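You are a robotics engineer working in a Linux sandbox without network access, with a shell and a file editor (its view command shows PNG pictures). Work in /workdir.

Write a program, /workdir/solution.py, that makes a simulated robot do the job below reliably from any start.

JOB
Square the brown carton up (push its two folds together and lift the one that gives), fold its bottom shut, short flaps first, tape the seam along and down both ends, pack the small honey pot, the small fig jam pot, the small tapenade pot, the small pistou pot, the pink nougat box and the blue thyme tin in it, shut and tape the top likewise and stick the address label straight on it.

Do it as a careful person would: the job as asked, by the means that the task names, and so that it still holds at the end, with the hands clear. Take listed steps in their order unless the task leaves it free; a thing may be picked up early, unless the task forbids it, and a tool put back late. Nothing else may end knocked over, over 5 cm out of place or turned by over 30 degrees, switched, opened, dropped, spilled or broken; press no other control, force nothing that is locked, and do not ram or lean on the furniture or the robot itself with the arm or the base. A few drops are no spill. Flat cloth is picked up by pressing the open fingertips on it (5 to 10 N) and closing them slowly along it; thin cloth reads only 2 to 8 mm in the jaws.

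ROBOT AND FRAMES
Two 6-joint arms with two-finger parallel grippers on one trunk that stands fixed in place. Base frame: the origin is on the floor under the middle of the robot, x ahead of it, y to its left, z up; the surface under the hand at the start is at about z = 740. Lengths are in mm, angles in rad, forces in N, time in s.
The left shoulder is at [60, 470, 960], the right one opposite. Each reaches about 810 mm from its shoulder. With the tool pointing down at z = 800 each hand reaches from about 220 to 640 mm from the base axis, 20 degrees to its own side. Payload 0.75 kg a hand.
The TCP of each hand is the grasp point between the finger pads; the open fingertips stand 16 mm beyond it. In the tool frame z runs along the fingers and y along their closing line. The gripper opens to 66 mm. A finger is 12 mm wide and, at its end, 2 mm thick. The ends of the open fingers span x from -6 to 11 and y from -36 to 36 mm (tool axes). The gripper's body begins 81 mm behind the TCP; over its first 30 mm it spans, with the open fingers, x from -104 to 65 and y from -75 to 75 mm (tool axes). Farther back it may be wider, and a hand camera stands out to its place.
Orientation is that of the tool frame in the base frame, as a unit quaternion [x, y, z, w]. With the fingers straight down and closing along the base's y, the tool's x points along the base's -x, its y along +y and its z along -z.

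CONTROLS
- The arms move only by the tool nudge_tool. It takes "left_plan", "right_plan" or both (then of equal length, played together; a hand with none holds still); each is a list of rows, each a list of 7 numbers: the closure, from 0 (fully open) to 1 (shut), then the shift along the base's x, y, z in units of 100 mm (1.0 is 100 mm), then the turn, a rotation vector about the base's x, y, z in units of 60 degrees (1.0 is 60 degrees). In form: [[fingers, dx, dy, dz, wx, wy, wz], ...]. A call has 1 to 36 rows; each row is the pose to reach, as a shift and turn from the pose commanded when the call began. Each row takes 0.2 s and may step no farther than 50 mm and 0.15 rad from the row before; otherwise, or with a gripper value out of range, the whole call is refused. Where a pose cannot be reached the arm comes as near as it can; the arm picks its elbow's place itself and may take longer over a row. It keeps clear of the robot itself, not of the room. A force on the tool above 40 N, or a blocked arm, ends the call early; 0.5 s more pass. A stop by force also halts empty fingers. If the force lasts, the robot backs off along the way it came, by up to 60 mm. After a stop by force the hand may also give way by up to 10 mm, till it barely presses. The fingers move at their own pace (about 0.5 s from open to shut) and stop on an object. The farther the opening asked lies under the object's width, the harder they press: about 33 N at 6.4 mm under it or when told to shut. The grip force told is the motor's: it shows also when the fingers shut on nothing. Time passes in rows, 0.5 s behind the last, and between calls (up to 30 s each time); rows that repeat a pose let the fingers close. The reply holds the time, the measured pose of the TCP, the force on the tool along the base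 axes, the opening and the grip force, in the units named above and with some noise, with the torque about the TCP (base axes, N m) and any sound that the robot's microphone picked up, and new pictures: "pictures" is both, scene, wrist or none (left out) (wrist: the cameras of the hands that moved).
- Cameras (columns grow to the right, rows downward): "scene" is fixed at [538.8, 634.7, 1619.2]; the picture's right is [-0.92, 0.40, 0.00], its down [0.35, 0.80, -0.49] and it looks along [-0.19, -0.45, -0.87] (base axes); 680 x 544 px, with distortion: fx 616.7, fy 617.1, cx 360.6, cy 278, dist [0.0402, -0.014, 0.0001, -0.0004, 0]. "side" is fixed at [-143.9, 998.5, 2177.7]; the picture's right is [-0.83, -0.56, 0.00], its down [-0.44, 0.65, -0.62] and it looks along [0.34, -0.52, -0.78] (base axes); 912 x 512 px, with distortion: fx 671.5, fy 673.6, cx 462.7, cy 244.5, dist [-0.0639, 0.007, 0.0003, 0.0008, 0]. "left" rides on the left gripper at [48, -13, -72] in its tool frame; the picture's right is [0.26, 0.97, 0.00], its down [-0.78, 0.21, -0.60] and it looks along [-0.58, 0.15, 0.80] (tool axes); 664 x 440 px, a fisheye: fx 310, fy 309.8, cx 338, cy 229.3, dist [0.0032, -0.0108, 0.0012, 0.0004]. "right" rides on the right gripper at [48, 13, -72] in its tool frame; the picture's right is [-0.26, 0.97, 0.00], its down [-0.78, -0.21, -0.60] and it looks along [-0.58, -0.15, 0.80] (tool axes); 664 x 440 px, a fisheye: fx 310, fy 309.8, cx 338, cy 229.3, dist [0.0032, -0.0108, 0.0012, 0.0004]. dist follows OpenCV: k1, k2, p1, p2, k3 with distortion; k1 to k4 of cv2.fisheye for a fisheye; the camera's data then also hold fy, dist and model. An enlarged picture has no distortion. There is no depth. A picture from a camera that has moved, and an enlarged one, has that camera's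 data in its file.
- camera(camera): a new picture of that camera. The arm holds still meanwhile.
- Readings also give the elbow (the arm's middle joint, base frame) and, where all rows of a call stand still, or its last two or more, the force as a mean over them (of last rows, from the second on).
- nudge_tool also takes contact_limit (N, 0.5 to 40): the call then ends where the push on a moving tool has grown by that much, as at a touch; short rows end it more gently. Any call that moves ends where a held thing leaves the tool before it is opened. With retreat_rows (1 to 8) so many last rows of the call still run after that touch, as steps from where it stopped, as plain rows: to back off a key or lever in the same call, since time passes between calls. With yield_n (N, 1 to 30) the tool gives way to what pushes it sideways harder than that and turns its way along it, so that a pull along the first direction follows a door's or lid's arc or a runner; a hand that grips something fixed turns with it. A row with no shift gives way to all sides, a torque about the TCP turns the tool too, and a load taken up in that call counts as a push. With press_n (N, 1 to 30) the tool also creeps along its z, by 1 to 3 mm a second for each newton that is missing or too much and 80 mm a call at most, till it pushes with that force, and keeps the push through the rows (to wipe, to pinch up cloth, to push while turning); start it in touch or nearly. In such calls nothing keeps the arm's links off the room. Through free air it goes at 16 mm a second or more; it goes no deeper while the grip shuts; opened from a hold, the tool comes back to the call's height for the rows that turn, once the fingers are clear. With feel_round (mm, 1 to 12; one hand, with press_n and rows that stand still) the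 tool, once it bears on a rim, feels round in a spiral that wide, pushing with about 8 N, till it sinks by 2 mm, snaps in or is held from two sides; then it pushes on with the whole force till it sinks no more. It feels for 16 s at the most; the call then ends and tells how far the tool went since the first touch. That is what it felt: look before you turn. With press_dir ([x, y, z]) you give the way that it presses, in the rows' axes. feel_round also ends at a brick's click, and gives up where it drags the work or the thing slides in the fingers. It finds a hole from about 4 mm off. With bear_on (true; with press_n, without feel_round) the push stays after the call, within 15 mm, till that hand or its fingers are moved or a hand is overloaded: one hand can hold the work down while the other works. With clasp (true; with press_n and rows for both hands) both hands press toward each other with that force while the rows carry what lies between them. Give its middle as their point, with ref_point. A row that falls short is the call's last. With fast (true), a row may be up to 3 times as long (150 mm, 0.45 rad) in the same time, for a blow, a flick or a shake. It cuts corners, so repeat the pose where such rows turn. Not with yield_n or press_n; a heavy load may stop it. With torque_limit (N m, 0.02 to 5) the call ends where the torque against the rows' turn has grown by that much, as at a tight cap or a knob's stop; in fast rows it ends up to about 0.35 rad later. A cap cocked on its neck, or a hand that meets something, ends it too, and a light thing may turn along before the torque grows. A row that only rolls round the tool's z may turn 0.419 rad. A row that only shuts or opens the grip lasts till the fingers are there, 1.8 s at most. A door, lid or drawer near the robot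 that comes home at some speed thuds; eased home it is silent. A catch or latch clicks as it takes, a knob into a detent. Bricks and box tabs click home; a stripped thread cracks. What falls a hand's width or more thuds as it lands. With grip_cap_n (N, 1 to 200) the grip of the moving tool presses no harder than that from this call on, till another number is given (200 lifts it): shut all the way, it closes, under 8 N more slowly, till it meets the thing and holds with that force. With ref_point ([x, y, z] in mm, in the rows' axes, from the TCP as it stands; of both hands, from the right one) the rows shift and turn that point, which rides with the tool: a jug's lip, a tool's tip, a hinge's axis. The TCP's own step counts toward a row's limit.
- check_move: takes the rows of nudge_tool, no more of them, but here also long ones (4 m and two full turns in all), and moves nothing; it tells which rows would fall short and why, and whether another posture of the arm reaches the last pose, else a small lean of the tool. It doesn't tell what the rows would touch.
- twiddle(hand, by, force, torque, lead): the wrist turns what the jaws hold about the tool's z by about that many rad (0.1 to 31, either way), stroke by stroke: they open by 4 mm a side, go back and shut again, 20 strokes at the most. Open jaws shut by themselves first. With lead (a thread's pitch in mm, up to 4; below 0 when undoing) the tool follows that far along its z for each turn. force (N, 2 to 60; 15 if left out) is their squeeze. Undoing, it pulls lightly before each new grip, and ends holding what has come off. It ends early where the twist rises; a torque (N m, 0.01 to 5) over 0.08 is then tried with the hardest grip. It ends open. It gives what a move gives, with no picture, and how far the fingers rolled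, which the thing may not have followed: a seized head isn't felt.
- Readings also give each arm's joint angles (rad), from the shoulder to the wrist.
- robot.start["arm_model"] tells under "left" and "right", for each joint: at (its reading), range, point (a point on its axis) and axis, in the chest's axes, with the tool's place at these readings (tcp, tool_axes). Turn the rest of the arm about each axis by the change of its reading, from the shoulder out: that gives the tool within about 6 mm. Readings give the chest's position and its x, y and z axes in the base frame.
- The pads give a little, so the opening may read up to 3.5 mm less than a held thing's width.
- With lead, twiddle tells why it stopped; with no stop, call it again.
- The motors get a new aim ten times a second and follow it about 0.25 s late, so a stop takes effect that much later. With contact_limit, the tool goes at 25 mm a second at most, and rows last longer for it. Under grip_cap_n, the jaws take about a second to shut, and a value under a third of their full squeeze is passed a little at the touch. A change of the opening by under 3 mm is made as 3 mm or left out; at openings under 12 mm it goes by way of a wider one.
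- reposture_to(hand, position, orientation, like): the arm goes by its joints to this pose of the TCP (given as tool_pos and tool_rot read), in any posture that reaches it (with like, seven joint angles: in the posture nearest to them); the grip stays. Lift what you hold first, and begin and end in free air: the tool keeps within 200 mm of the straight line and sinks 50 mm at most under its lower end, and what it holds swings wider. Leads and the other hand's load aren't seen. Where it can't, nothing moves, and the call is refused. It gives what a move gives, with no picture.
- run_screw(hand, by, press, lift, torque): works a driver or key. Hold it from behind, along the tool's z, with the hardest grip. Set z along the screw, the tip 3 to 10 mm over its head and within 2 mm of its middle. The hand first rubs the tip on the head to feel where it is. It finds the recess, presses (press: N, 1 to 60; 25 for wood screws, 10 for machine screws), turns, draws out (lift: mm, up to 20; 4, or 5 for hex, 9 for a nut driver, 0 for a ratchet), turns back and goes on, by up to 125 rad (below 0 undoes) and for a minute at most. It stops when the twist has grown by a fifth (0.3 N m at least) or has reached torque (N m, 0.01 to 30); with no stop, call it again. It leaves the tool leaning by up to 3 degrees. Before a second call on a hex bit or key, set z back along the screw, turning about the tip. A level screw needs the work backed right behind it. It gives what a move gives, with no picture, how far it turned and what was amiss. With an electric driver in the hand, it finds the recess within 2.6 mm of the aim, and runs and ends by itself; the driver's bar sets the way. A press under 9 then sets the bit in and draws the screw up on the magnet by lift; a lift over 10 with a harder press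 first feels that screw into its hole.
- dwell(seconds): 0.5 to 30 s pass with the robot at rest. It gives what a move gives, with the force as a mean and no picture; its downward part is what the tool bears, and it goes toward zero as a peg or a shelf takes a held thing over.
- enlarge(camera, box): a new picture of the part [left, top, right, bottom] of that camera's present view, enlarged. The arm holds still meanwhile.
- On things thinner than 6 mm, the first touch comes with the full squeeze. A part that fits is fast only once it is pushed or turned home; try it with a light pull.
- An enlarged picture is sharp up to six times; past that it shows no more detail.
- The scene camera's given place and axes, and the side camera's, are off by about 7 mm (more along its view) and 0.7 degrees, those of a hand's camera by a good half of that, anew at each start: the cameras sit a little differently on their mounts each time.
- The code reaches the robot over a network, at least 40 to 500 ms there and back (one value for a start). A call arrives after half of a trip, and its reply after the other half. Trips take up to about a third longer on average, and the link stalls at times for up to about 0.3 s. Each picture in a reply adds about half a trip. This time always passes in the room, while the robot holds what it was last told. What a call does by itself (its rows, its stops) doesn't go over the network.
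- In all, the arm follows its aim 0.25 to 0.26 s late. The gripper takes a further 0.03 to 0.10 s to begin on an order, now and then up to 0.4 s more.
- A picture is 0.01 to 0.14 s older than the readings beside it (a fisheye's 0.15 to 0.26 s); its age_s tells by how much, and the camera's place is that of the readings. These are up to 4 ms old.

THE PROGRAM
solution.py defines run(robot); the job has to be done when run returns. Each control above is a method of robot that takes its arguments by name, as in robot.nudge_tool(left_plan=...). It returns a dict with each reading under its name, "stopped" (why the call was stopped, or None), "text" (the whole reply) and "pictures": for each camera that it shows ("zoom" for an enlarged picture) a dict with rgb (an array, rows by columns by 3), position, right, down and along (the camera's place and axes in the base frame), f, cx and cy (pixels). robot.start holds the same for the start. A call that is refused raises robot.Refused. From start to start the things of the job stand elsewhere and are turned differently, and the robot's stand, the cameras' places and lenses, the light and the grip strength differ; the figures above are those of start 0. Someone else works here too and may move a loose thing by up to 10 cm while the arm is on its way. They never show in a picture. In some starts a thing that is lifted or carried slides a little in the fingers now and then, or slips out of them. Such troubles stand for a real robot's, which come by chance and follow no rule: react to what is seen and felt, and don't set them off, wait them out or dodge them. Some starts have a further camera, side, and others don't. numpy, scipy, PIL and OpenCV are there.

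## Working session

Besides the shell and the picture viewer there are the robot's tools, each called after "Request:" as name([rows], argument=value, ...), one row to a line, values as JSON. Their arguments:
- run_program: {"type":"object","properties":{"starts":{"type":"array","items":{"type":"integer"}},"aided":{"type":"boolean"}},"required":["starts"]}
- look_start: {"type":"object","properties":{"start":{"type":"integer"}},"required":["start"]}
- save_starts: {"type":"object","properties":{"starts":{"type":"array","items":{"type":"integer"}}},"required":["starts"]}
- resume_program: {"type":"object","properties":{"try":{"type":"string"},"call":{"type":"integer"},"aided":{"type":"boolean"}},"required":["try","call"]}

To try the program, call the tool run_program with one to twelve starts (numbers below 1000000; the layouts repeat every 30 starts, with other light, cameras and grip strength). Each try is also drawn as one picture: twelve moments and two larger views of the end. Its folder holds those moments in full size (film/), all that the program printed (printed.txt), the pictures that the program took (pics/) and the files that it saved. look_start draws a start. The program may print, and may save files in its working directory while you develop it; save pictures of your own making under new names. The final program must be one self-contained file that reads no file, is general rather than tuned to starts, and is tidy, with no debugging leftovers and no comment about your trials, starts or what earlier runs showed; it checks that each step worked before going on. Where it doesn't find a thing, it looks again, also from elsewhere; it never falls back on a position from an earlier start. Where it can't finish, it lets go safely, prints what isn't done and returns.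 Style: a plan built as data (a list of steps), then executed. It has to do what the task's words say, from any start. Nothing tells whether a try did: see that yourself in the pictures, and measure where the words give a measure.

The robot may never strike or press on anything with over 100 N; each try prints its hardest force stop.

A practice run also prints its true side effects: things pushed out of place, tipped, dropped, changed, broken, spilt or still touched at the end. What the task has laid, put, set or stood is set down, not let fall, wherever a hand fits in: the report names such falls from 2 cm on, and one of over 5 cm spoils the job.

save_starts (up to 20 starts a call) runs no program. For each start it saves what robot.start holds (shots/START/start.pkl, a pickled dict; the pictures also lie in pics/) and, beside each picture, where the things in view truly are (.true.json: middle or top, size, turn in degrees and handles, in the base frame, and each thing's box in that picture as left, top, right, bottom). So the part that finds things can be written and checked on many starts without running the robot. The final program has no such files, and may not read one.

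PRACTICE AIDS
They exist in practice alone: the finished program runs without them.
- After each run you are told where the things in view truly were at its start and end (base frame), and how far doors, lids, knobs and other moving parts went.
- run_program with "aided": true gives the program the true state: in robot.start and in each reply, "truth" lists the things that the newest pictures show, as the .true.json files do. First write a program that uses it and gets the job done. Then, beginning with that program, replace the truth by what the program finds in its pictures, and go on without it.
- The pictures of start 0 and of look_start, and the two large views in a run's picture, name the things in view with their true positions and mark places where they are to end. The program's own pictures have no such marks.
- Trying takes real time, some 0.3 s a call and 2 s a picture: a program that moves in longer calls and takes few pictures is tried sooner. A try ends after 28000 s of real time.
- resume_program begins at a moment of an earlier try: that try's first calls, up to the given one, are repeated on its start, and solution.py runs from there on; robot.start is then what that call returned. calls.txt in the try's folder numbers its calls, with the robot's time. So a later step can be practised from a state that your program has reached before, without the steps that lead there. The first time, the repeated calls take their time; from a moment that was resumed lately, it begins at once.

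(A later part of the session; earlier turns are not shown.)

Request:
run_program(starts=[11028,11031,11037,9000,9005,10024], aided=true)

```text
start 11028: the program ran to its end; ended at 233 s after 142 calls; force stops 1, the hardest at 40 N; side effects: none; picture: runs/130_start11028/film.png
truly, at the start (base frame, mm): brown carton middle [434.0, 68.0, 742.0], turned -80.0 degrees; small honey pot middle [392.0, 293.0, 769.0], turned 122.0 degrees; brown carton inside top [396.0, 61.0, 838.0], turned -80.0 degrees; small fig jam pot middle [346.0, 368.0, 769.0], turned 122.0 degrees; small tapenade pot middle [462.0, 336.0, 769.0], turned 122.0 degrees; small pistou pot middle [415.0, 411.0, 769.0], turned 122.0 degrees; pink nougat box middle [531.0, 379.0, 762.0], turned 122.0 degrees; blue thyme tin middle [485.0, 454.0, 765.0], turned 122.0 degrees; address label middle [457.0, -307.0, 815.0], turned -86.0 degrees; brown carton left bottom flap middle [344.0, 62.0, 749.0], turned to 0.0 degrees (shut 90.0, open 0.0); brown carton front bottom flap middle [342.0, 52.0, 742.0], turned to 0.0 degrees (shut 90.0, open 0.0); brown carton left wall middle [433.0, 78.0, 749.0], turned to 2.0 degrees (shut 90.0, open 0.0); brown carton back bottom flap middle [375.0, -135.0, 752.0], turned to 0.0 degrees (shut 90.0, open 0.0); brown carton right bottom flap middle [381.0, -145.0, 745.0], turned to -0.0 degrees (shut 90.0, open 0.0); preserves board middle [438.0, 373.0, 744.0], turned 122.0 degrees; brown carton back wall middle [468.0, -119.0, 752.0], turned to 178.0 degrees (shut 90.0, open 0.0)
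truly, at the end (base frame, mm): brown carton middle [310.0, 31.0, 881.0], turned -92.0 degrees; small honey pot middle [392.0, 293.0, 769.0], turned 122.0 degrees; brown carton inside top [406.0, 27.0, 921.0], turned -92.0 degrees; small fig jam pot middle [346.0, 368.0, 769.0], turned 122.0 degrees; small tapenade pot middle [462.0, 336.0, 769.0], turned 122.0 degrees; small pistou pot middle [415.0, 411.0, 769.0], turned 122.0 degrees; pink nougat box middle [531.0, 379.0, 762.0], turned 122.0 degrees; blue thyme tin middle [485.0, 454.0, 765.0], turned 122.0 degrees; address label middle [456.0, -309.0, 815.0], turned -85.0 degrees; brown carton right wall middle [403.0, -74.0, 881.0], turned to 92.9 degrees (shut 90.0, open 0.0); brown carton right bottom flap middle [402.0, -75.0, 971.0], turned to -0.4 degrees (shut 90.0, open 0.0); brown carton right top flap middle [402.0, -74.0, 792.0], turned to -0.0 degrees (shut 90.0, open 0.0); brown carton back wall middle [503.0, 34.0, 881.0], turned to 87.1 degrees (shut 90.0, open 0.0); brown carton back bottom flap middle [502.0, 34.0, 975.0], turned to 1.4 degrees (shut 90.0, open 0.0); brown carton back top flap middle [503.0, 34.0, 788.0], turned to 0.5 degrees (shut 90.0, open 0.0); brown carton front bottom flap middle [310.0, 31.0, 975.0], turned to 1.1 degrees (shut 90.0, open 0.0)
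truly, parts that move: brown carton left bottom flap turns from 90 (shut) to 0 (open) degrees: 0 at the start, 0 to 0.3 on the way, 0.3 at the end; brown carton front bottom flap turns from 90 (shut) to 0 (open) degrees: 0 at the start, 0 to 1.6 on the way, 1.1 at the end; brown carton left wall turns from 90 (shut) to 0 (open) degrees: 2 at the start, 2 to 135 on the way, 92.9 at the end; brown carton back bottom flap turns from 90 (shut) to 0 (open) degrees: 0 at the start, 0 to 3.5 on the way, 1.4 at the end; brown carton right bottom flap turns from 90 (shut) to 0 (open) degrees: -0 at the start, -0.4 to -0 on the way, -0.4 at the end; brown carton back wall turns from 90 (shut) to 0 (open) degrees: 178 at the start, 45 to 178 on the way, 87.1 at the end; brown carton back top flap turns from 90 (shut) to 0 (open) degrees: 0 at the start, 0 to 0.5 on the way, 0.5 at the end; brown carton left top flap turns from 90 (shut) to 0 (open) degrees: 0 at the start, -0.9 to 1.1 on the way, -0.9 at the end
0#0 1#56 2#65 3#80 (carton unseen #101) (carton unseen #104) (carton unseen #108) (carton off [4,-100,-2,7,0,0,-2,0]) (carton err [-1,-23,0,11,0,0,-3,0] res 51 #111) 4#111 #117 STOPPED Could not stand it on its top: a move was stopped: stopped (right hand): the force on the tool passed its limit at 40 N (the readings are from after the stop); the commanded pose is now the measured one.
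(carton off [42,-36,19,12,0,0,2,0]) [end] #142 233s

start 11031: the program ran to its end; ended at 194 s after 117 calls; force stops 0; side effects: none; picture: runs/130_start11031/film.png
truly, at the start (base frame, mm): brown carton middle [431.0, 132.0, 742.0], turned -97.0 degrees; small honey pot middle [534.0, 410.0, 769.0], turned -104.0 degrees; brown carton inside top [392.0, 137.0, 838.0], turned -97.0 degrees; small fig jam pot middle [513.0, 324.0, 769.0], turned -104.0 degrees; small tapenade pot middle [454.0, 429.0, 769.0], turned -104.0 degrees; small pistou pot middle [433.0, 344.0, 769.0], turned -104.0 degrees; pink nougat box middle [374.0, 448.0, 762.0], turned -104.0 degrees; blue thyme tin middle [354.0, 363.0, 765.0], turned -104.0 degrees; address label middle [482.0, -257.0, 815.0], turned -91.0 degrees; brown carton back bottom flap middle [315.0, -45.0, 752.0], turned to 0.0 degrees (shut 90.0, open 0.0); brown carton right bottom flap middle [318.0, -56.0, 745.0], turned to -0.0 degrees (shut 90.0, open 0.0); brown carton left bottom flap middle [343.0, 153.0, 749.0], turned to 0.0 degrees (shut 90.0, open 0.0); brown carton front bottom flap middle [338.0, 143.0, 742.0], turned to 0.0 degrees (shut 90.0, open 0.0); brown carton back wall middle [408.0, -57.0, 752.0], turned to 178.0 degrees (shut 90.0, open 0.0); brown carton right wall middle [407.0, -67.0, 745.0], turned to 2.0 degrees (shut 90.0, open 0.0); brown carton left wall middle [432.0, 142.0, 749.0], turned to 2.0 degrees (shut 90.0, open 0.0)
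truly, at the end (base frame, mm): brown carton middle [311.0, 29.0, 881.0], turned -93.0 degrees; small honey pot middle [534.0, 410.0, 769.0], turned -104.0 degrees; brown carton inside top [408.0, 24.0, 921.0], turned -93.0 degrees; small fig jam pot middle [513.0, 324.0, 769.0], turned -104.0 degrees; small tapenade pot middle [454.0, 429.0, 769.0], turned -104.0 degrees; small pistou pot middle [433.0, 344.0, 769.0], turned -104.0 degrees; pink nougat box middle [374.0, 448.0, 762.0], turned -104.0 degrees; blue thyme tin middle [354.0, 363.0, 765.0], turned -104.0 degrees; address label middle [482.0, -257.0, 815.0], turned -91.0 degrees; brown carton right wall middle [403.0, -78.0, 881.0], turned to 92.6 degrees (shut 90.0, open 0.0); brown carton right bottom flap middle [403.0, -78.0, 971.0], turned to -0.0 degrees (shut 90.0, open 0.0); brown carton right top flap middle [403.0, -78.0, 792.0], turned to 0.0 degrees (shut 90.0, open 0.0); brown carton back wall middle [505.0, 29.0, 881.0], turned to 87.4 degrees (shut 90.0, open 0.0); brown carton back bottom flap middle [505.0, 29.0, 975.0], turned to 0.0 degrees (shut 90.0, open 0.0); brown carton back top flap middle [504.0, 29.0, 788.0], turned to 0.4 degrees (shut 90.0, open 0.0); label feeder middle [510.0, -258.0, 777.0], turned -91.0 degrees
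truly, parts that move: brown carton back bottom flap turns from 90 (shut) to 0 (open) degrees: 0 at the start, 0 to 0 on the way, 0 at the end; brown carton right bottom flap turns from 90 (shut) to 0 (open) degrees: -0 at the start, -0 to -0 on the way, -0 at the end; brown carton left bottom flap turns from 90 (shut) to 0 (open) degrees: 0 at the start, 0 to 0 on the way, 0 at the end; brown carton front bottom flap turns from 90 (shut) to 0 (open) degrees: 0 at the start, 0 to 0 on the way, 0 at the end; brown carton back wall turns from 90 (shut) to 0 (open) degrees: 178 at the start, 45 to 178 on the way, 87.4 at the end; brown carton right wall turns from 90 (shut) to 0 (open) degrees: 2 at the start, 2 to 135 on the way, 92.6 at the end; brown carton left wall turns from 90 (shut) to 0 (open) degrees: 2 at the start, 2 to 135 on the way, 92.6 at the end; brown carton back top flap turns from 90 (shut) to 0 (open) degrees: 0 at the start, 0 to 0.4 on the way, 0.4 at the end
0#0 1#56 2#65 3#80 (carton off [-2,-21,0,10,0,0,0,0]) 4#101 [end] #117 194s

start 11037: the program ran to its end; ended at 244 s after 118 calls; force stops 0; side effects: none; picture: runs/130_start11037/film.png
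truly, at the start (base frame, mm): brown carton middle [398.0, 152.0, 742.0], turned -67.0 degrees; small honey pot middle [430.0, 390.0, 769.0], turned 105.0 degrees; brown carton inside top [361.0, 136.0, 838.0], turned -67.0 degrees; small fig jam pot middle [407.0, 475.0, 769.0], turned 105.0 degrees; small tapenade pot middle [509.0, 411.0, 769.0], turned 105.0 degrees; small pistou pot middle [487.0, 496.0, 769.0], turned 105.0 degrees; pink nougat box middle [589.0, 432.0, 762.0], turned 105.0 degrees; blue thyme tin middle [566.0, 517.0, 765.0], turned 105.0 degrees; address label middle [492.0, -265.0, 815.0], turned -90.0 degrees; brown carton left bottom flap middle [311.0, 126.0, 749.0], turned to 0.0 degrees (shut 90.0, open 0.0); brown carton back bottom flap middle [384.0, -60.0, 752.0], turned to 0.0 degrees (shut 90.0, open 0.0); brown carton front bottom flap middle [311.0, 116.0, 742.0], turned to 0.0 degrees (shut 90.0, open 0.0); brown carton right bottom flap middle [392.0, -67.0, 745.0], turned to -0.0 degrees (shut 90.0, open 0.0); brown carton left wall middle [394.0, 161.0, 749.0], turned to 2.0 degrees (shut 90.0, open 0.0); brown carton back wall middle [471.0, -23.0, 752.0], turned to 178.0 degrees (shut 90.0, open 0.0); brown carton right wall middle [475.0, -33.0, 745.0], turned to 2.0 degrees (shut 90.0, open 0.0)
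truly, at the end (base frame, mm): brown carton middle [316.0, 26.0, 881.0], turned -91.0 degrees; small honey pot middle [430.0, 390.0, 769.0], turned 105.0 degrees; brown carton inside top [413.0, 24.0, 921.0], turned -91.0 degrees; small fig jam pot middle [407.0, 475.0, 769.0], turned 105.0 degrees; small tapenade pot middle [509.0, 411.0, 769.0], turned 105.0 degrees; small pistou pot middle [487.0, 496.0, 769.0], turned 105.0 degrees; pink nougat box middle [589.0, 432.0, 762.0], turned 105.0 degrees; blue thyme tin middle [566.0, 517.0, 765.0], turned 105.0 degrees; address label middle [492.0, -265.0, 815.0], turned -90.0 degrees; brown carton right wall middle [411.0, -81.0, 881.0], turned to 91.3 degrees (shut 90.0, open 0.0); brown carton right bottom flap middle [411.0, -81.0, 971.0], turned to -0.0 degrees (shut 90.0, open 0.0); brown carton right top flap middle [411.0, -81.0, 792.0], turned to 0.0 degrees (shut 90.0, open 0.0); brown carton back wall middle [510.0, 26.0, 881.0], turned to 88.7 degrees (shut 90.0, open 0.0); brown carton back bottom flap middle [510.0, 26.0, 975.0], turned to 0.0 degrees (shut 90.0, open 0.0); brown carton back top flap middle [509.0, 26.0, 788.0], turned to 0.6 degrees (shut 90.0, open 0.0); label feeder middle [520.0, -265.0, 777.0], turned -90.0 degrees
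truly, parts that move: brown carton left bottom flap turns from 90 (shut) to 0 (open) degrees: 0 at the start, 0 to 0 on the way, 0 at the end; brown carton back bottom flap turns from 90 (shut) to 0 (open) degrees: 0 at the start, 0 to 0 on the way, 0 at the end; brown carton front bottom flap turns from 90 (shut) to 0 (open) degrees: 0 at the start, 0 to 0 on the way, -0 at the end; brown carton right bottom flap turns from 90 (shut) to 0 (open) degrees: -0 at the start, -0 to -0 on the way, -0 at the end; brown carton left wall turns from 90 (shut) to 0 (open) degrees: 2 at the start, 2 to 135 on the way, 91.3 at the end; brown carton back wall turns from 90 (shut) to 0 (open) degrees: 178 at the start, 45 to 178 on the way, 88.7 at the end; brown carton right wall turns from 90 (shut) to 0 (open) degrees: 2 at the start, 2 to 135 on the way, 91.3 at the end; brown carton left top flap turns from 90 (shut) to 0 (open) degrees: 0 at the start, 0 to 0 on the way, -0 at the end
0#0 1#57 2#66 3#81 (carton off [-3,-21,1,12,-1,0,15,-1]) 4#102 (carton off [0,0,-1,-1,2,2,-15,2]) [end] #118 243s

start 9000: the program ran to its end; ended at 224 s after 117 calls; force stops 0; side effects: none; picture: runs/130_start9000/film.png
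truly, at the start (base frame, mm): brown carton middle [409.0, 116.0, 742.0], turned -98.0 degrees; small honey pot middle [521.0, 449.0, 769.0], turned -68.0 degrees; brown carton inside top [370.0, 122.0, 838.0], turned -98.0 degrees; small fig jam pot middle [554.0, 368.0, 769.0], turned -68.0 degrees; small tapenade pot middle [445.0, 419.0, 769.0], turned -68.0 degrees; small pistou pot middle [477.0, 337.0, 769.0], turned -68.0 degrees; pink nougat box middle [369.0, 389.0, 762.0], turned -68.0 degrees; blue thyme tin middle [401.0, 307.0, 765.0], turned -68.0 degrees; address label middle [486.0, -254.0, 815.0], turned -89.0 degrees; brown carton back wall middle [383.0, -72.0, 752.0], turned to 178.0 degrees (shut 90.0, open 0.0); brown carton back bottom flap middle [290.0, -59.0, 752.0], turned to 0.0 degrees (shut 90.0, open 0.0); brown carton right bottom flap middle [292.0, -69.0, 745.0], turned to -0.0 degrees (shut 90.0, open 0.0); brown carton left wall middle [410.0, 126.0, 749.0], turned to 2.0 degrees (shut 90.0, open 0.0); brown carton left bottom flap middle [321.0, 139.0, 749.0], turned to 0.0 degrees (shut 90.0, open 0.0); brown carton front bottom flap middle [316.0, 129.0, 742.0], turned to 0.0 degrees (shut 90.0, open 0.0); brown carton back top flap middle [476.0, -85.0, 752.0], turned to 0.0 degrees (shut 90.0, open 0.0)
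truly, at the end (base frame, mm): brown carton middle [309.0, 26.0, 881.0], turned -92.0 degrees; small honey pot middle [521.0, 449.0, 769.0], turned -68.0 degrees; brown carton inside top [406.0, 24.0, 921.0], turned -92.0 degrees; small fig jam pot middle [554.0, 368.0, 769.0], turned -68.0 degrees; small tapenade pot middle [445.0, 419.0, 769.0], turned -68.0 degrees; small pistou pot middle [477.0, 337.0, 769.0], turned -68.0 degrees; pink nougat box middle [369.0, 389.0, 762.0], turned -68.0 degrees; blue thyme tin middle [401.0, 307.0, 765.0], turned -68.0 degrees; address label middle [486.0, -254.0, 815.0], turned -89.0 degrees; brown carton right wall middle [403.0, -81.0, 881.0], turned to 91.5 degrees (shut 90.0, open 0.0); brown carton right bottom flap middle [403.0, -81.0, 971.0], turned to -0.0 degrees (shut 90.0, open 0.0); brown carton right top flap middle [403.0, -81.0, 792.0], turned to 0.0 degrees (shut 90.0, open 0.0); brown carton back wall middle [503.0, 26.0, 881.0], turned to 88.5 degrees (shut 90.0, open 0.0); brown carton back bottom flap middle [503.0, 26.0, 975.0], turned to 0.0 degrees (shut 90.0, open 0.0); brown carton back top flap middle [503.0, 26.0, 788.0], turned to 0.0 degrees (shut 90.0, open 0.0); label feeder middle [514.0, -254.0, 777.0], turned -89.0 degrees
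truly, parts that move: brown carton back wall turns from 90 (shut) to 0 (open) degrees: 178 at the start, 45 to 178 on the way, 88.5 at the end; brown carton back bottom flap turns from 90 (shut) to 0 (open) degrees: 0 at the start, 0 to 0 on the way, 0 at the end; brown carton right bottom flap turns from 90 (shut) to 0 (open) degrees: -0 at the start, -0 to -0 on the way, -0 at the end; brown carton left wall turns from 90 (shut) to 0 (open) degrees: 2 at the start, 2 to 135 on the way, 91.5 at the end; brown carton left bottom flap turns from 90 (shut) to 0 (open) degrees: 0 at the start, 0 to 0 on the way, 0 at the end; brown carton front bottom flap turns from 90 (shut) to 0 (open) degrees: 0 at the start, 0 to 1 on the way, 1 at the end; brown carton back top flap turns from 90 (shut) to 0 (open) degrees: 0 at the start, 0 to 0 on the way, 0 at the end; brown carton right wall turns from 90 (shut) to 0 (open) degrees: 2 at the start, 2 to 91.5 on the way, 91.5 at the end
0#0 1#56 2#65 3#80 (carton off [-1,-23,1,11,-2,0,0,-1]) 4#101 [end] #117 223s

start 9005: the program ran to its end; ended at 199 s after 115 calls; force stops 0; side effects: none; picture: runs/130_start9005/film.png
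truly, at the start (base frame, mm): brown carton middle [437.0, 124.0, 742.0], turned -67.0 degrees; small honey pot middle [541.0, 444.0, 769.0], turned -106.0 degrees; brown carton inside top [401.0, 108.0, 838.0], turned -67.0 degrees; small fig jam pot middle [517.0, 359.0, 769.0], turned -106.0 degrees; small tapenade pot middle [462.0, 466.0, 769.0], turned -106.0 degrees; small pistou pot middle [438.0, 381.0, 769.0], turned -106.0 degrees; pink nougat box middle [383.0, 488.0, 762.0], turned -106.0 degrees; blue thyme tin middle [359.0, 404.0, 765.0], turned -106.0 degrees; address label middle [542.0, -265.0, 815.0], turned -90.0 degrees; brown carton left bottom flap middle [351.0, 98.0, 749.0], turned to 0.0 degrees (shut 90.0, open 0.0); brown carton front bottom flap middle [351.0, 87.0, 742.0], turned to 0.0 degrees (shut 90.0, open 0.0); brown carton back bottom flap middle [426.0, -88.0, 752.0], turned to 0.0 degrees (shut 90.0, open 0.0); brown carton left wall middle [433.0, 133.0, 749.0], turned to 2.0 degrees (shut 90.0, open 0.0); brown carton right bottom flap middle [433.0, -95.0, 745.0], turned to -0.0 degrees (shut 90.0, open 0.0); brown carton back wall middle [512.0, -51.0, 752.0], turned to 178.0 degrees (shut 90.0, open 0.0); brown carton right wall middle [516.0, -60.0, 745.0], turned to 2.0 degrees (shut 90.0, open 0.0)
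truly, at the end (base frame, mm): brown carton middle [311.0, 27.0, 881.0], turned -91.0 degrees; small honey pot middle [541.0, 444.0, 769.0], turned -106.0 degrees; brown carton inside top [407.0, 26.0, 921.0], turned -91.0 degrees; small fig jam pot middle [517.0, 359.0, 769.0], turned -106.0 degrees; small tapenade pot middle [462.0, 466.0, 769.0], turned -106.0 degrees; small pistou pot middle [438.0, 381.0, 769.0], turned -106.0 degrees; pink nougat box middle [383.0, 488.0, 762.0], turned -106.0 degrees; blue thyme tin middle [359.0, 404.0, 765.0], turned -106.0 degrees; address label middle [542.0, -265.0, 815.0], turned -90.0 degrees; brown carton right wall middle [406.0, -79.0, 881.0], turned to 91.2 degrees (shut 90.0, open 0.0); brown carton right bottom flap middle [406.0, -79.0, 971.0], turned to -0.0 degrees (shut 90.0, open 0.0); brown carton right top flap middle [406.0, -79.0, 792.0], turned to -0.0 degrees (shut 90.0, open 0.0); brown carton back wall middle [504.0, 28.0, 881.0], turned to 88.8 degrees (shut 90.0, open 0.0); brown carton back bottom flap middle [504.0, 28.0, 975.0], turned to 0.0 degrees (shut 90.0, open 0.0); brown carton back top flap middle [504.0, 28.0, 788.0], turned to 0.0 degrees (shut 90.0, open 0.0); brown carton front bottom flap middle [311.0, 27.0, 975.0], turned to 0.5 degrees (shut 90.0, open 0.0)
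truly, parts that move: brown carton left bottom flap turns from 90 (shut) to 0 (open) degrees: 0 at the start, 0 to 0 on the way, 0 at the end; brown carton front bottom flap turns from 90 (shut) to 0 (open) degrees: 0 at the start, 0 to 0.5 on the way, 0.5 at the end; brown carton back bottom flap turns from 90 (shut) to 0 (open) degrees: 0 at the start, 0 to 0 on the way, 0 at the end; brown carton left wall turns from 90 (shut) to 0 (open) degrees: 2 at the start, 2 to 135 on the way, 91.2 at the end; brown carton right bottom flap turns from 90 (shut) to 0 (open) degrees: -0 at the start, -0 to -0 on the way, -0 at the end; brown carton back wall turns from 90 (shut) to 0 (open) degrees: 178 at the start, 45 to 178 on the way, 88.8 at the end; brown carton right wall turns from 90 (shut) to 0 (open) degrees: 2 at the start, 2 to 135 on the way, 91.2 at the end; brown carton left top flap turns from 90 (shut) to 0 (open) degrees: 0 at the start, 0 to 0 on the way, 0 at the end
0#0 1#56 2#65 3#80 4#101 [end] #115 199s

start 10024: the program ran to its end; ended at 228 s after 118 calls; force stops 0; side effects: none; picture: runs/130_start10024/film.png
truly, at the start (base frame, mm): brown carton middle [483.0, 119.0, 742.0], turned -99.0 degrees; small honey pot middle [391.0, 309.0, 769.0], turned 137.0 degrees; brown carton inside top [444.0, 125.0, 838.0], turned -99.0 degrees; small fig jam pot middle [326.0, 368.0, 769.0], turned 137.0 degrees; small tapenade pot middle [446.0, 369.0, 769.0], turned 137.0 degrees; small pistou pot middle [382.0, 429.0, 769.0], turned 137.0 degrees; pink nougat box middle [502.0, 429.0, 762.0], turned 137.0 degrees; blue thyme tin middle [437.0, 489.0, 765.0], turned 137.0 degrees; address label middle [521.0, -252.0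, 815.0], turned -97.0 degrees; brown carton back bottom flap middle [362.0, -55.0, 752.0], turned to 0.0 degrees (shut 90.0, open 0.0); brown carton left bottom flap middle [395.0, 142.0, 749.0], turned to 0.0 degrees (shut 90.0, open 0.0); brown carton front bottom flap middle [390.0, 133.0, 742.0], turned to 0.0 degrees (shut 90.0, open 0.0); brown carton back wall middle [455.0, -69.0, 752.0], turned to 178.0 degrees (shut 90.0, open 0.0); preserves board middle [414.0, 399.0, 744.0], turned 137.0 degrees; brown carton left wall middle [484.0, 129.0, 749.0], turned to 2.0 degrees (shut 90.0, open 0.0); brown carton back top flap middle [547.0, -83.0, 752.0], turned to 0.0 degrees (shut 90.0, open 0.0)
truly, at the end (base frame, mm): brown carton middle [309.0, 33.0, 881.0], turned -91.0 degrees; small honey pot middle [391.0, 309.0, 769.0], turned 137.0 degrees; brown carton inside top [406.0, 32.0, 921.0], turned -91.0 degrees; small fig jam pot middle [326.0, 368.0, 769.0], turned 137.0 degrees; small tapenade pot middle [446.0, 369.0, 769.0], turned 137.0 degrees; small pistou pot middle [382.0, 429.0, 769.0], turned 137.0 degrees; pink nougat box middle [502.0, 429.0, 762.0], turned 137.0 degrees; blue thyme tin middle [437.0, 489.0, 765.0], turned 137.0 degrees; address label middle [521.0, -252.0, 815.0], turned -97.0 degrees; brown carton right wall middle [405.0, -73.0, 881.0], turned to 91.4 degrees (shut 90.0, open 0.0); brown carton right bottom flap middle [404.0, -73.0, 971.0], turned to -0.0 degrees (shut 90.0, open 0.0); brown carton right top flap middle [404.0, -73.0, 792.0], turned to -0.0 degrees (shut 90.0, open 0.0); brown carton back wall middle [503.0, 35.0, 881.0], turned to 88.6 degrees (shut 90.0, open 0.0); brown carton back bottom flap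 middle [503.0, 35.0, 975.0], turned to 0.0 degrees (shut 90.0, open 0.0); brown carton back top flap middle [503.0, 35.0, 788.0], turned to 0.1 degrees (shut 90.0, open 0.0); brown carton front bottom flap middle [310.0, 33.0, 975.0], turned to 1.1 degrees (shut 90.0, open 0.0)
truly, parts that move: brown carton back bottom flap turns from 90 (shut) to 0 (open) degrees: 0 at the start, 0 to 0 on the way, 0 at the end; brown carton left bottom flap turns from 90 (shut) to 0 (open) degrees: 0 at the start, 0 to 0 on the way, 0 at the end; brown carton front bottom flap turns from 90 (shut) to 0 (open) degrees: 0 at the start, 0 to 1.2 on the way, 1.1 at the end; brown carton back wall turns from 90 (shut) to 0 (open) degrees: 178 at the start, 45 to 178 on the way, 88.6 at the end; brown carton left wall turns from 90 (shut) to 0 (open) degrees: 2 at the start, 2 to 135 on the way, 91.4 at the end; brown carton back top flap turns from 90 (shut) to 0 (open) degrees: 0 at the start, 0 to 0.1 on the way, 0.1 at the end; brown carton right top flap turns from 90 (shut) to 0 (open) degrees: -0 at the start, -0 to -0 on the way, -0 at the end; brown carton left top flap turns from 90 (shut) to 0 (open) degrees: 0 at the start, 0 to 0 on the way, 0 at the end
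0#0 1#56 2#65 3#80 (carton off [1,-22,0,10,0,0,0,0]) 4#101 [end] #118 228s
```

```bash
cd /workdir; cp old/solution122.py solution.py; diff old/lib122/g_job.py lib/g_job.py; for f in lib/*.py; do cmp -s $f old/lib122/$(basename $f) || echo differs $f; done; wc -l solution.py
```

```text
67c67
<     def squaring(self, place, along, angle, press=0, bend=0, off=(0, 0), up=(0, 0)):
---
>     def squaring(self, place, along, angle, press=0, bend=0, off=(0, 0), up=(0, 0), tilt=None):
76c76
<         tilts = np.interp(angle, (30, 60, 84), (17, 22, 28)), np.interp(angle, (10, 45, 87, 112), (14, 35, 40, 32))
---
>         tilts = np.interp(angle, (30, 60, 84), (17, 22, 28)), tilt or np.interp(angle, (10, 45, 87, 112), (14, 35, 40, 32))
113c113,114
<         """Push the two folds together, lift the right one, and bend the walls on past square so that they stay."""
---
>         """Push the two folds together, lift the right one, and bend the walls on past square so that they stay.
>         As they spring back, the right hand turns with its wall, so that the fingertip cannot jam in the crease."""
146,147c147,149
<         self.go(right=[hands(a, 0, bend, up=(0, up))['right'] for a, bend, up in ((130, 3, 1), (115, 1, 1), (100, 0, 2), (90, 0, 3), (78, 0, 4))], step=6)
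<         self.go(right=hands(76, off=(0, 20), up=(0, 50))['right'], step=12)
---
>         back = ((130, 3, 37), (115, 1, 52), (100, 0, 66), (88, 0, 78), (78, 0, 80))
>         self.go(right=[hands(a, 0, bend, up=(0, 1), tilt=tilt)['right'] for a, bend, tilt in back], step=6)
>         self.go(right=[hands(74, off=(0, y), up=(0, z), tilt=tilt)['right'] for y, z, tilt in ((0, 25, 80), (15, 60, 60))], step=10)
differs lib/g_job.py
2134 solution.py
```

```bash
cd /workdir; export OMP_NUM_THREADS=1; cat t81.py; python3 t81.py 122 11026 11029 11031 11032 11033
```

```text
# t81.py RUN starts : close-ups of an unaided run
import sys,glob,json,os,re,cv2,numpy as np
run=int(sys.argv[1]); rows=[]
def load(f):
    c=json.load(open(f[:-4]+'.json')); c['f_']=f; c['h']=f.split('_')[-1][0]; return c
def crop(c,target,half):
    im=cv2.imread(c['f_']); p=np.array(c['position']); A=np.array([c[k] for k in('right','down','along')]); z=target-p; d=np.linalg.norm(z); z/=d
    up=np.array([1.,0,0]) if z[2]<-.8 else np.array([0,0,1.]); x=np.cross(z,up); x/=np.linalg.norm(x); y=np.cross(z,x)
    u,v=np.meshgrid(np.linspace(-1,1,200)*half/d,np.linspace(-.85,.85,170)*half/d); r=(z+u[...,None]*x+v[...,None]*y)@A.T
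    n=np.hypot(r[...,0],r[...,1])+1e-9; a=np.arctan2(n,r[...,2])
    return cv2.remap(im,np.float32(c['cx']+c['f']*r[...,0]*a/n),np.float32(c['cy']+c['f']*r[...,1]*a/n),cv2.INTER_CUBIC)
for s in sys.argv[2:]:
    C=[load(f) for f in sorted(glob.glob('runs/%03d_start%s/pics/*.png'%(run,s))) if not os.path.basename(f).startswith('000')]
    seq=''.join(c['h'] for c in C); M=[m for m in re.finditer('rr+(l{6,})',seq) if m.start()>15]; row=[]
    def pick(cs,target,near):
        def off(c):
            d=target-np.array(c['position']); n=np.linalg.norm(d); return abs(n-near)/40+abs(np.degrees(np.arccos(d@c['along']/n))-18)/8
        return min(cs,key=off)
    first=[m for m in M if len(m.group(1))>=6][0]; last=M[-1]
    for m,mid in((first,np.array([397,-42,928.])),(last,np.array([404,-30,833.]))):
        cs=[c for c in C[m.start(1)+3:m.start(1)+10] if c['h']=='l']
        near=[c for c in cs if c['position'][0]<mid[0]-150 and c['position'][2]<mid[2]+140]; far=[c for c in cs if c['position'][0]>mid[0]+125]
        row+=[crop(cs[0],mid,135),crop(near[0] if near else cs[1],mid+[-108,0,-30],80),crop(far[-1] if far else cs[2],mid+[108,0,-30],80)]
        if m is first:
            t=np.array([400,75,780.]); top=[c for c in C[m.end(1):last.start()]+C[m.start(1):m.end(1)] if c['h']=='l' and np.hypot(*(np.array(c['position'])-t)[:2])<115 and c['position'][2]<1130]
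            row.append(crop(max(top,key=lambda c:c['f_']),t,135))
    row.append(crop(C[-1],mid,135)); r=np.hstack(row); cv2.putText(r,s,(2,14),0,.5,(0,0,255),2); rows.append(r)
cv2.imwrite('v/a.png',np.vstack(rows))
```

View /workdir/v/a.png

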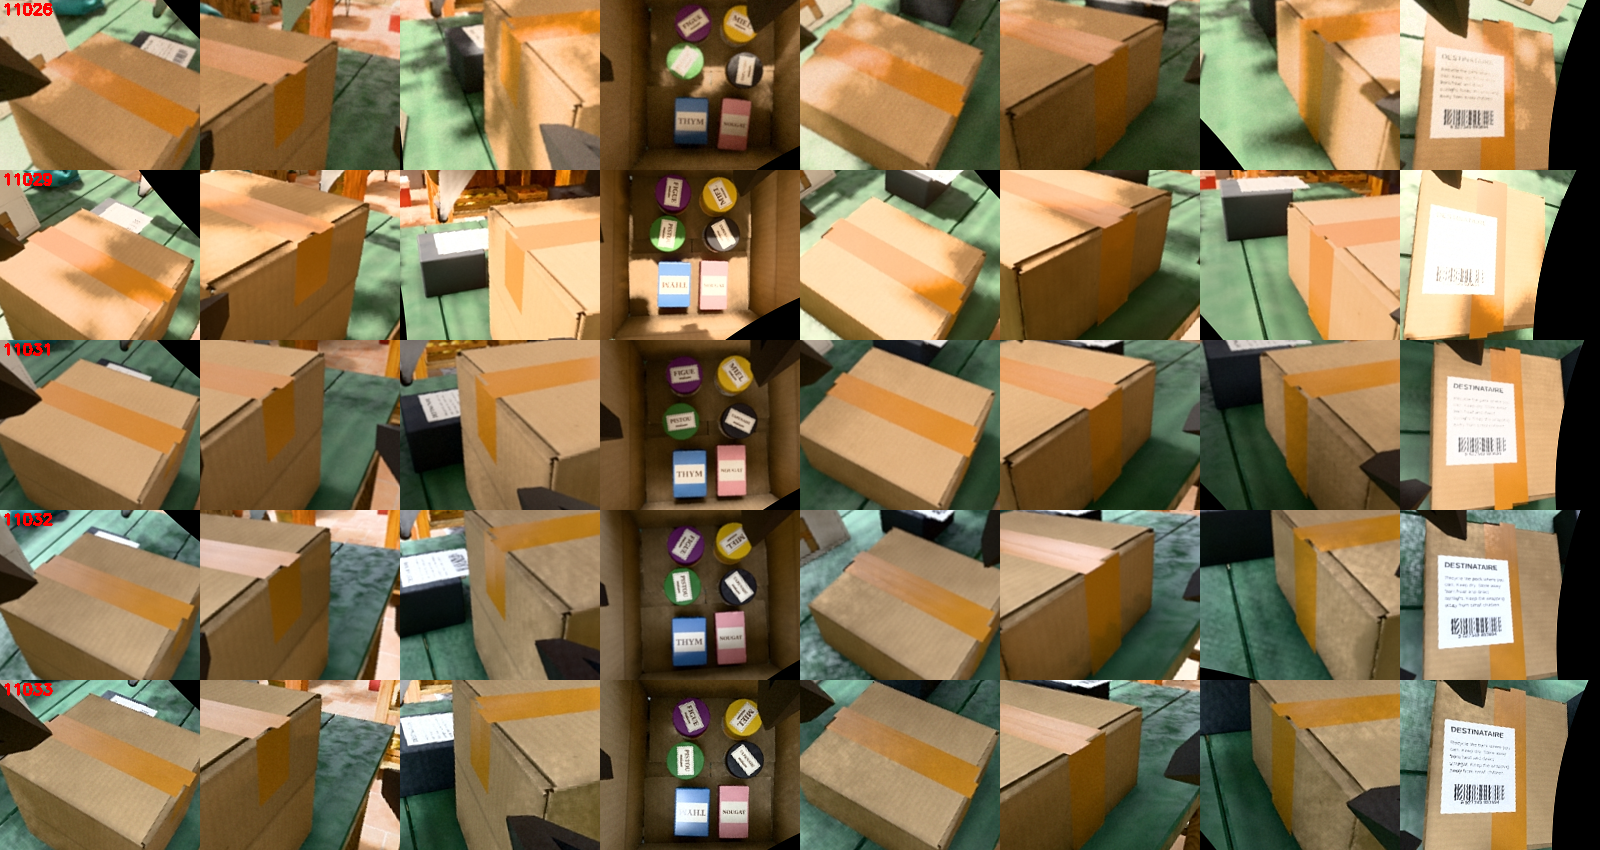

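```bash
cd /workdir; export OMP_NUM_THREADS=1; python3 t81.py 122 11035 11036 11037 11039; sed -n 60,175p lib/g_job.py
```

```text
        self.go(**{hand: (*pose[:2], .5)}, step=16)
        self.go(**{hand: (*pose[:2], 1)}, hold=2)
        if not 1 < self.arms[hand].gap < 6:
            raise Trouble(f'the {hand} hand missed the flap')

    # ------------------------------------------------------------ squaring

    def squaring(self, place, along, angle, press=0, bend=0, off=(0, 0), up=(0, 0), tilt=None):
        """Both hands at the folds of the carton, which lay flat at this place and is open by an angle. The right one presses
        toward the wall's foot and bends the creases; the left one holds against it and slides the carton toward the table's middle."""
        origin, axes = frame(place)
        slide = (SQUARED_Y - place[1]) * np.interp(angle, (20, 60), (0, 1))
        force = press * vec(0, cos(angle), -sin(angle)) + bend * vec(0, sin(angle), cos(angle))
        against = force[1] - .4 * force[2] * np.interp(angle, (15, 25, 60, 70, 86), (0, 1, 1, 0, -.5))
        left = vec(along, LONG + CARD * sin(angle) + off[0] + slide, 2.5 + up[0])
        right = vec(along, slide - LONG - 2 * WIDE * cos(angle) - off[1], CARD - .4 + 2 * WIDE * sin(angle) + up[1] + self.level)
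        tilts = np.interp(angle, (30, 60, 84), (17, 22, 28)), tilt or np.interp(angle, (10, 45, 87, 112), (14, 35, 40, 32))
        return {'left': tip_at(origin + axes @ left, axes @ rot(X, -tilts[0]) @ aim(-Z, -Y), 1, (9, 0, 16), axes @ (-max(against, 0) * Y)),
                'right': tip_at(origin + axes @ right, axes @ rot(X, tilts[1]) @ DOWN, 0, (0, -33, 16), axes @ force)}

    def squaring_ease(self, place, along):
        way = [self.squaring(place, along, 2, off=(7, 7))] + [self.squaring(place, along, a) for a in (12, 20, 32, 50, 86)]
        rim = box_skin(flat_boxes(place)[0], 15)
        room = min(box_distance(rim, b).min() for b in self.obstacles(but=('table', 'carton')))
        return sum(self.ease(h, [w[h] for w in way], ['carton']) for h in HANDS) - max(0, .4 - room / 40) ** 2

    def slide_flat(self):
        """Slide the flat carton, by two fingertips on it, to where the hands get at both its folds."""
        options = [(vec(x, y, 0), along) for x in (360, 380, 400) for y in range(50, 160, 10) for along in (0, -25)]
        goal, self.along = max(options, key=lambda o: self.squaring_ease(*o) - abs(o[0] - (405, 90, 0)).sum() / 5000 + o[1] / 5000)
        for _ in range(4):
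            place = self.see_flat()
            if (abs(place - goal) < (10, 6, 2.5)).all():
                return

            def tips(t, up=0, force=0):
                out = {}
                for h, y in (('left', 20), ('right', -220)):
                    a, b, p = (origin + axes @ vec(0, y, 12 + up) for origin, axes in map(frame, (place, goal, place + t * (goal - place))))
                    out[h] = tip_at(p, rot(X, -8 * SIDE[h]) @ DOWN, 1, force=force * (.4 * (t > 0) * (b - a) / max(norm(b - a), 5) - Z))
                return out

            for h in HANDS:
                self.travel(h, tips(0, 70)[h], tips(1)[h])
            self.go(**tips(0), step=15)
            self.go(**tips(0, 0, 9))
            self.level = np.clip(self.lag('right')[2], -2.5, 2.5)
            self.go(**{h: [tips(t, 0, 9)[h] for t in (.02, .25, .5, .75, 1)] for h in HANDS}, step=8)
            self.go(**{h: [tips(1)[h], tips(1, 70)[h]] for h in HANDS}, step=15)
            self.flat, self.things['carton'] = goal, flat_boxes(goal)
        raise Trouble('the flat carton does not slide into place')

    def square(self):
        """Push the two folds together, lift the right one, and bend the walls on past square so that they stay.
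        As they spring back, the right hand turns with its wall, so that the fingertip cannot jam in the crease."""
        def hands(*state, **more):
            return self.squaring(self.flat, self.along, *state, **more)

        def opening(*angles):
            way = [hands(a, np.interp(a, (60, 86, 95, 102, 112, 125), (16, 25, 25, 15, 8, 3)), .089 * min(a, 62) + cos(a)) for a in angles]
            return {h: [w[h] for w in way] for h in HANDS}

        def in_folds():
            return sum(norm(self.lag(h)[1:]) for h in HANDS) < 10

        for h in HANDS:
            self.travel(h, hands(2, off=(7, 7), up=(60, 60))[h], *opening(12, 50, 86, 135)[h])
        self.go(**hands(2, off=(7, 7), up=(6, 5)), step=12)
        self.settle(*HANDS)
        self.go(**hands(2, off=(7, 7)), step=3)
        self.go(**hands(2), step=3)
        self.go(**hands(2, 16), hold=1)
        caught = in_folds()
        if caught:
            self.go(**opening(7), step=3, hold=1)
            self.go(**opening(12, 20, 30), step=6)
        if not in_folds():
            back = [hands(a) for a in (30, 20, 10) if caught] + [hands(4), hands(4, off=(8, 8)), hands(4, off=(8, 8), up=(60, 60))]
            self.go(**{h: [w[h] for w in back] for h in HANDS}, step=10)
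            self.slide_flat()
            self.level += 1 if caught else -1.5
            raise Trouble('the flat carton does not open')
        self.go(**opening(45, 60, 72, 86), step=8)
        self.go(left=hands(86, off=(14, 0), up=(3, 0))['left'], right=opening(94)['right'], step=5)
        self.go(left=[hands(86, off=(y, 0), up=(z, 0))['left'] for y, z in ((18, 45), (95, 150), (190, 230))])
        self.go(right=opening(102, 112, 125, 135.5)['right'], step=8)
        self.call('dwell', seconds=7)
        back = ((130, 3, 37), (115, 1, 52), (100, 0, 66), (88, 0, 78), (78, 0, 80))
        self.go(right=[hands(a, 0, bend, up=(0, 1), tilt=tilt)['right'] for a, bend, tilt in back], step=6)
        self.go(right=[hands(74, off=(0, y), up=(0, z), tilt=tilt)['right'] for y, z, tilt in ((0, 25, 80), (15, 60, 60))], step=10)
        self.expect(Carton((self.flat[0], SQUARED_Y), rot(Z, self.flat[2]) @ LYING))
        if abs(self.see_carton('left').skew) > 18:
            raise Trouble('the carton does not stay square')

    # ------------------------------------------------------------ moving the carton

    def tip(self, place, axes, contact):
        """Clasp the carton by its sides, lift it a little, tip it by a quarter turn and set it down at a place."""
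        start = self.carton
        if start.axes[:, 2] @ axes[:, 2] > .7:
            return
        across = np.round(start.axes.T @ Y * .7)
        half, before = abs(across @ vec(LONG, WIDE, 0)) + 1.5, start.axes @ across
        yaw = wrap(heading(axes @ across) - heading(before))
        turn = np.degrees(logm(rot(Z, -yaw) @ axes @ start.axes.T) @ before)
        down = -Z * np.sign(start.axes[2, 2] + axes[2, 2])

        def hands(t, up=0, out=0, force=0):
            carton = start.but(start.middle[:2] + t * (place - start.middle[:2]), rot(Z, yaw * t) @ rot(before, turn * t) @ start.axes)
            p, side, eye = carton.at(*contact) + up * Z, carton.axes @ across, carton.axes @ down
            lean = 11 * eye[2]
            return {'left': tip_at(p + (half + out) * side, aim(-cos(lean) * side - sin(lean) * eye, eye), 0, force=-force * side),
                    'right': tip_at(p - (half + out) * side, aim(cos(11) * side - sin(11) * Z, -Z), 1, force=force * side)}

        way = [hands(0, 0, 0, 10)] + [hands(t, 15, 0, 10) for t in np.linspace(0, 1, 10)] + [hands(1, 0, 0, 10)]
        for h in HANDS:
```

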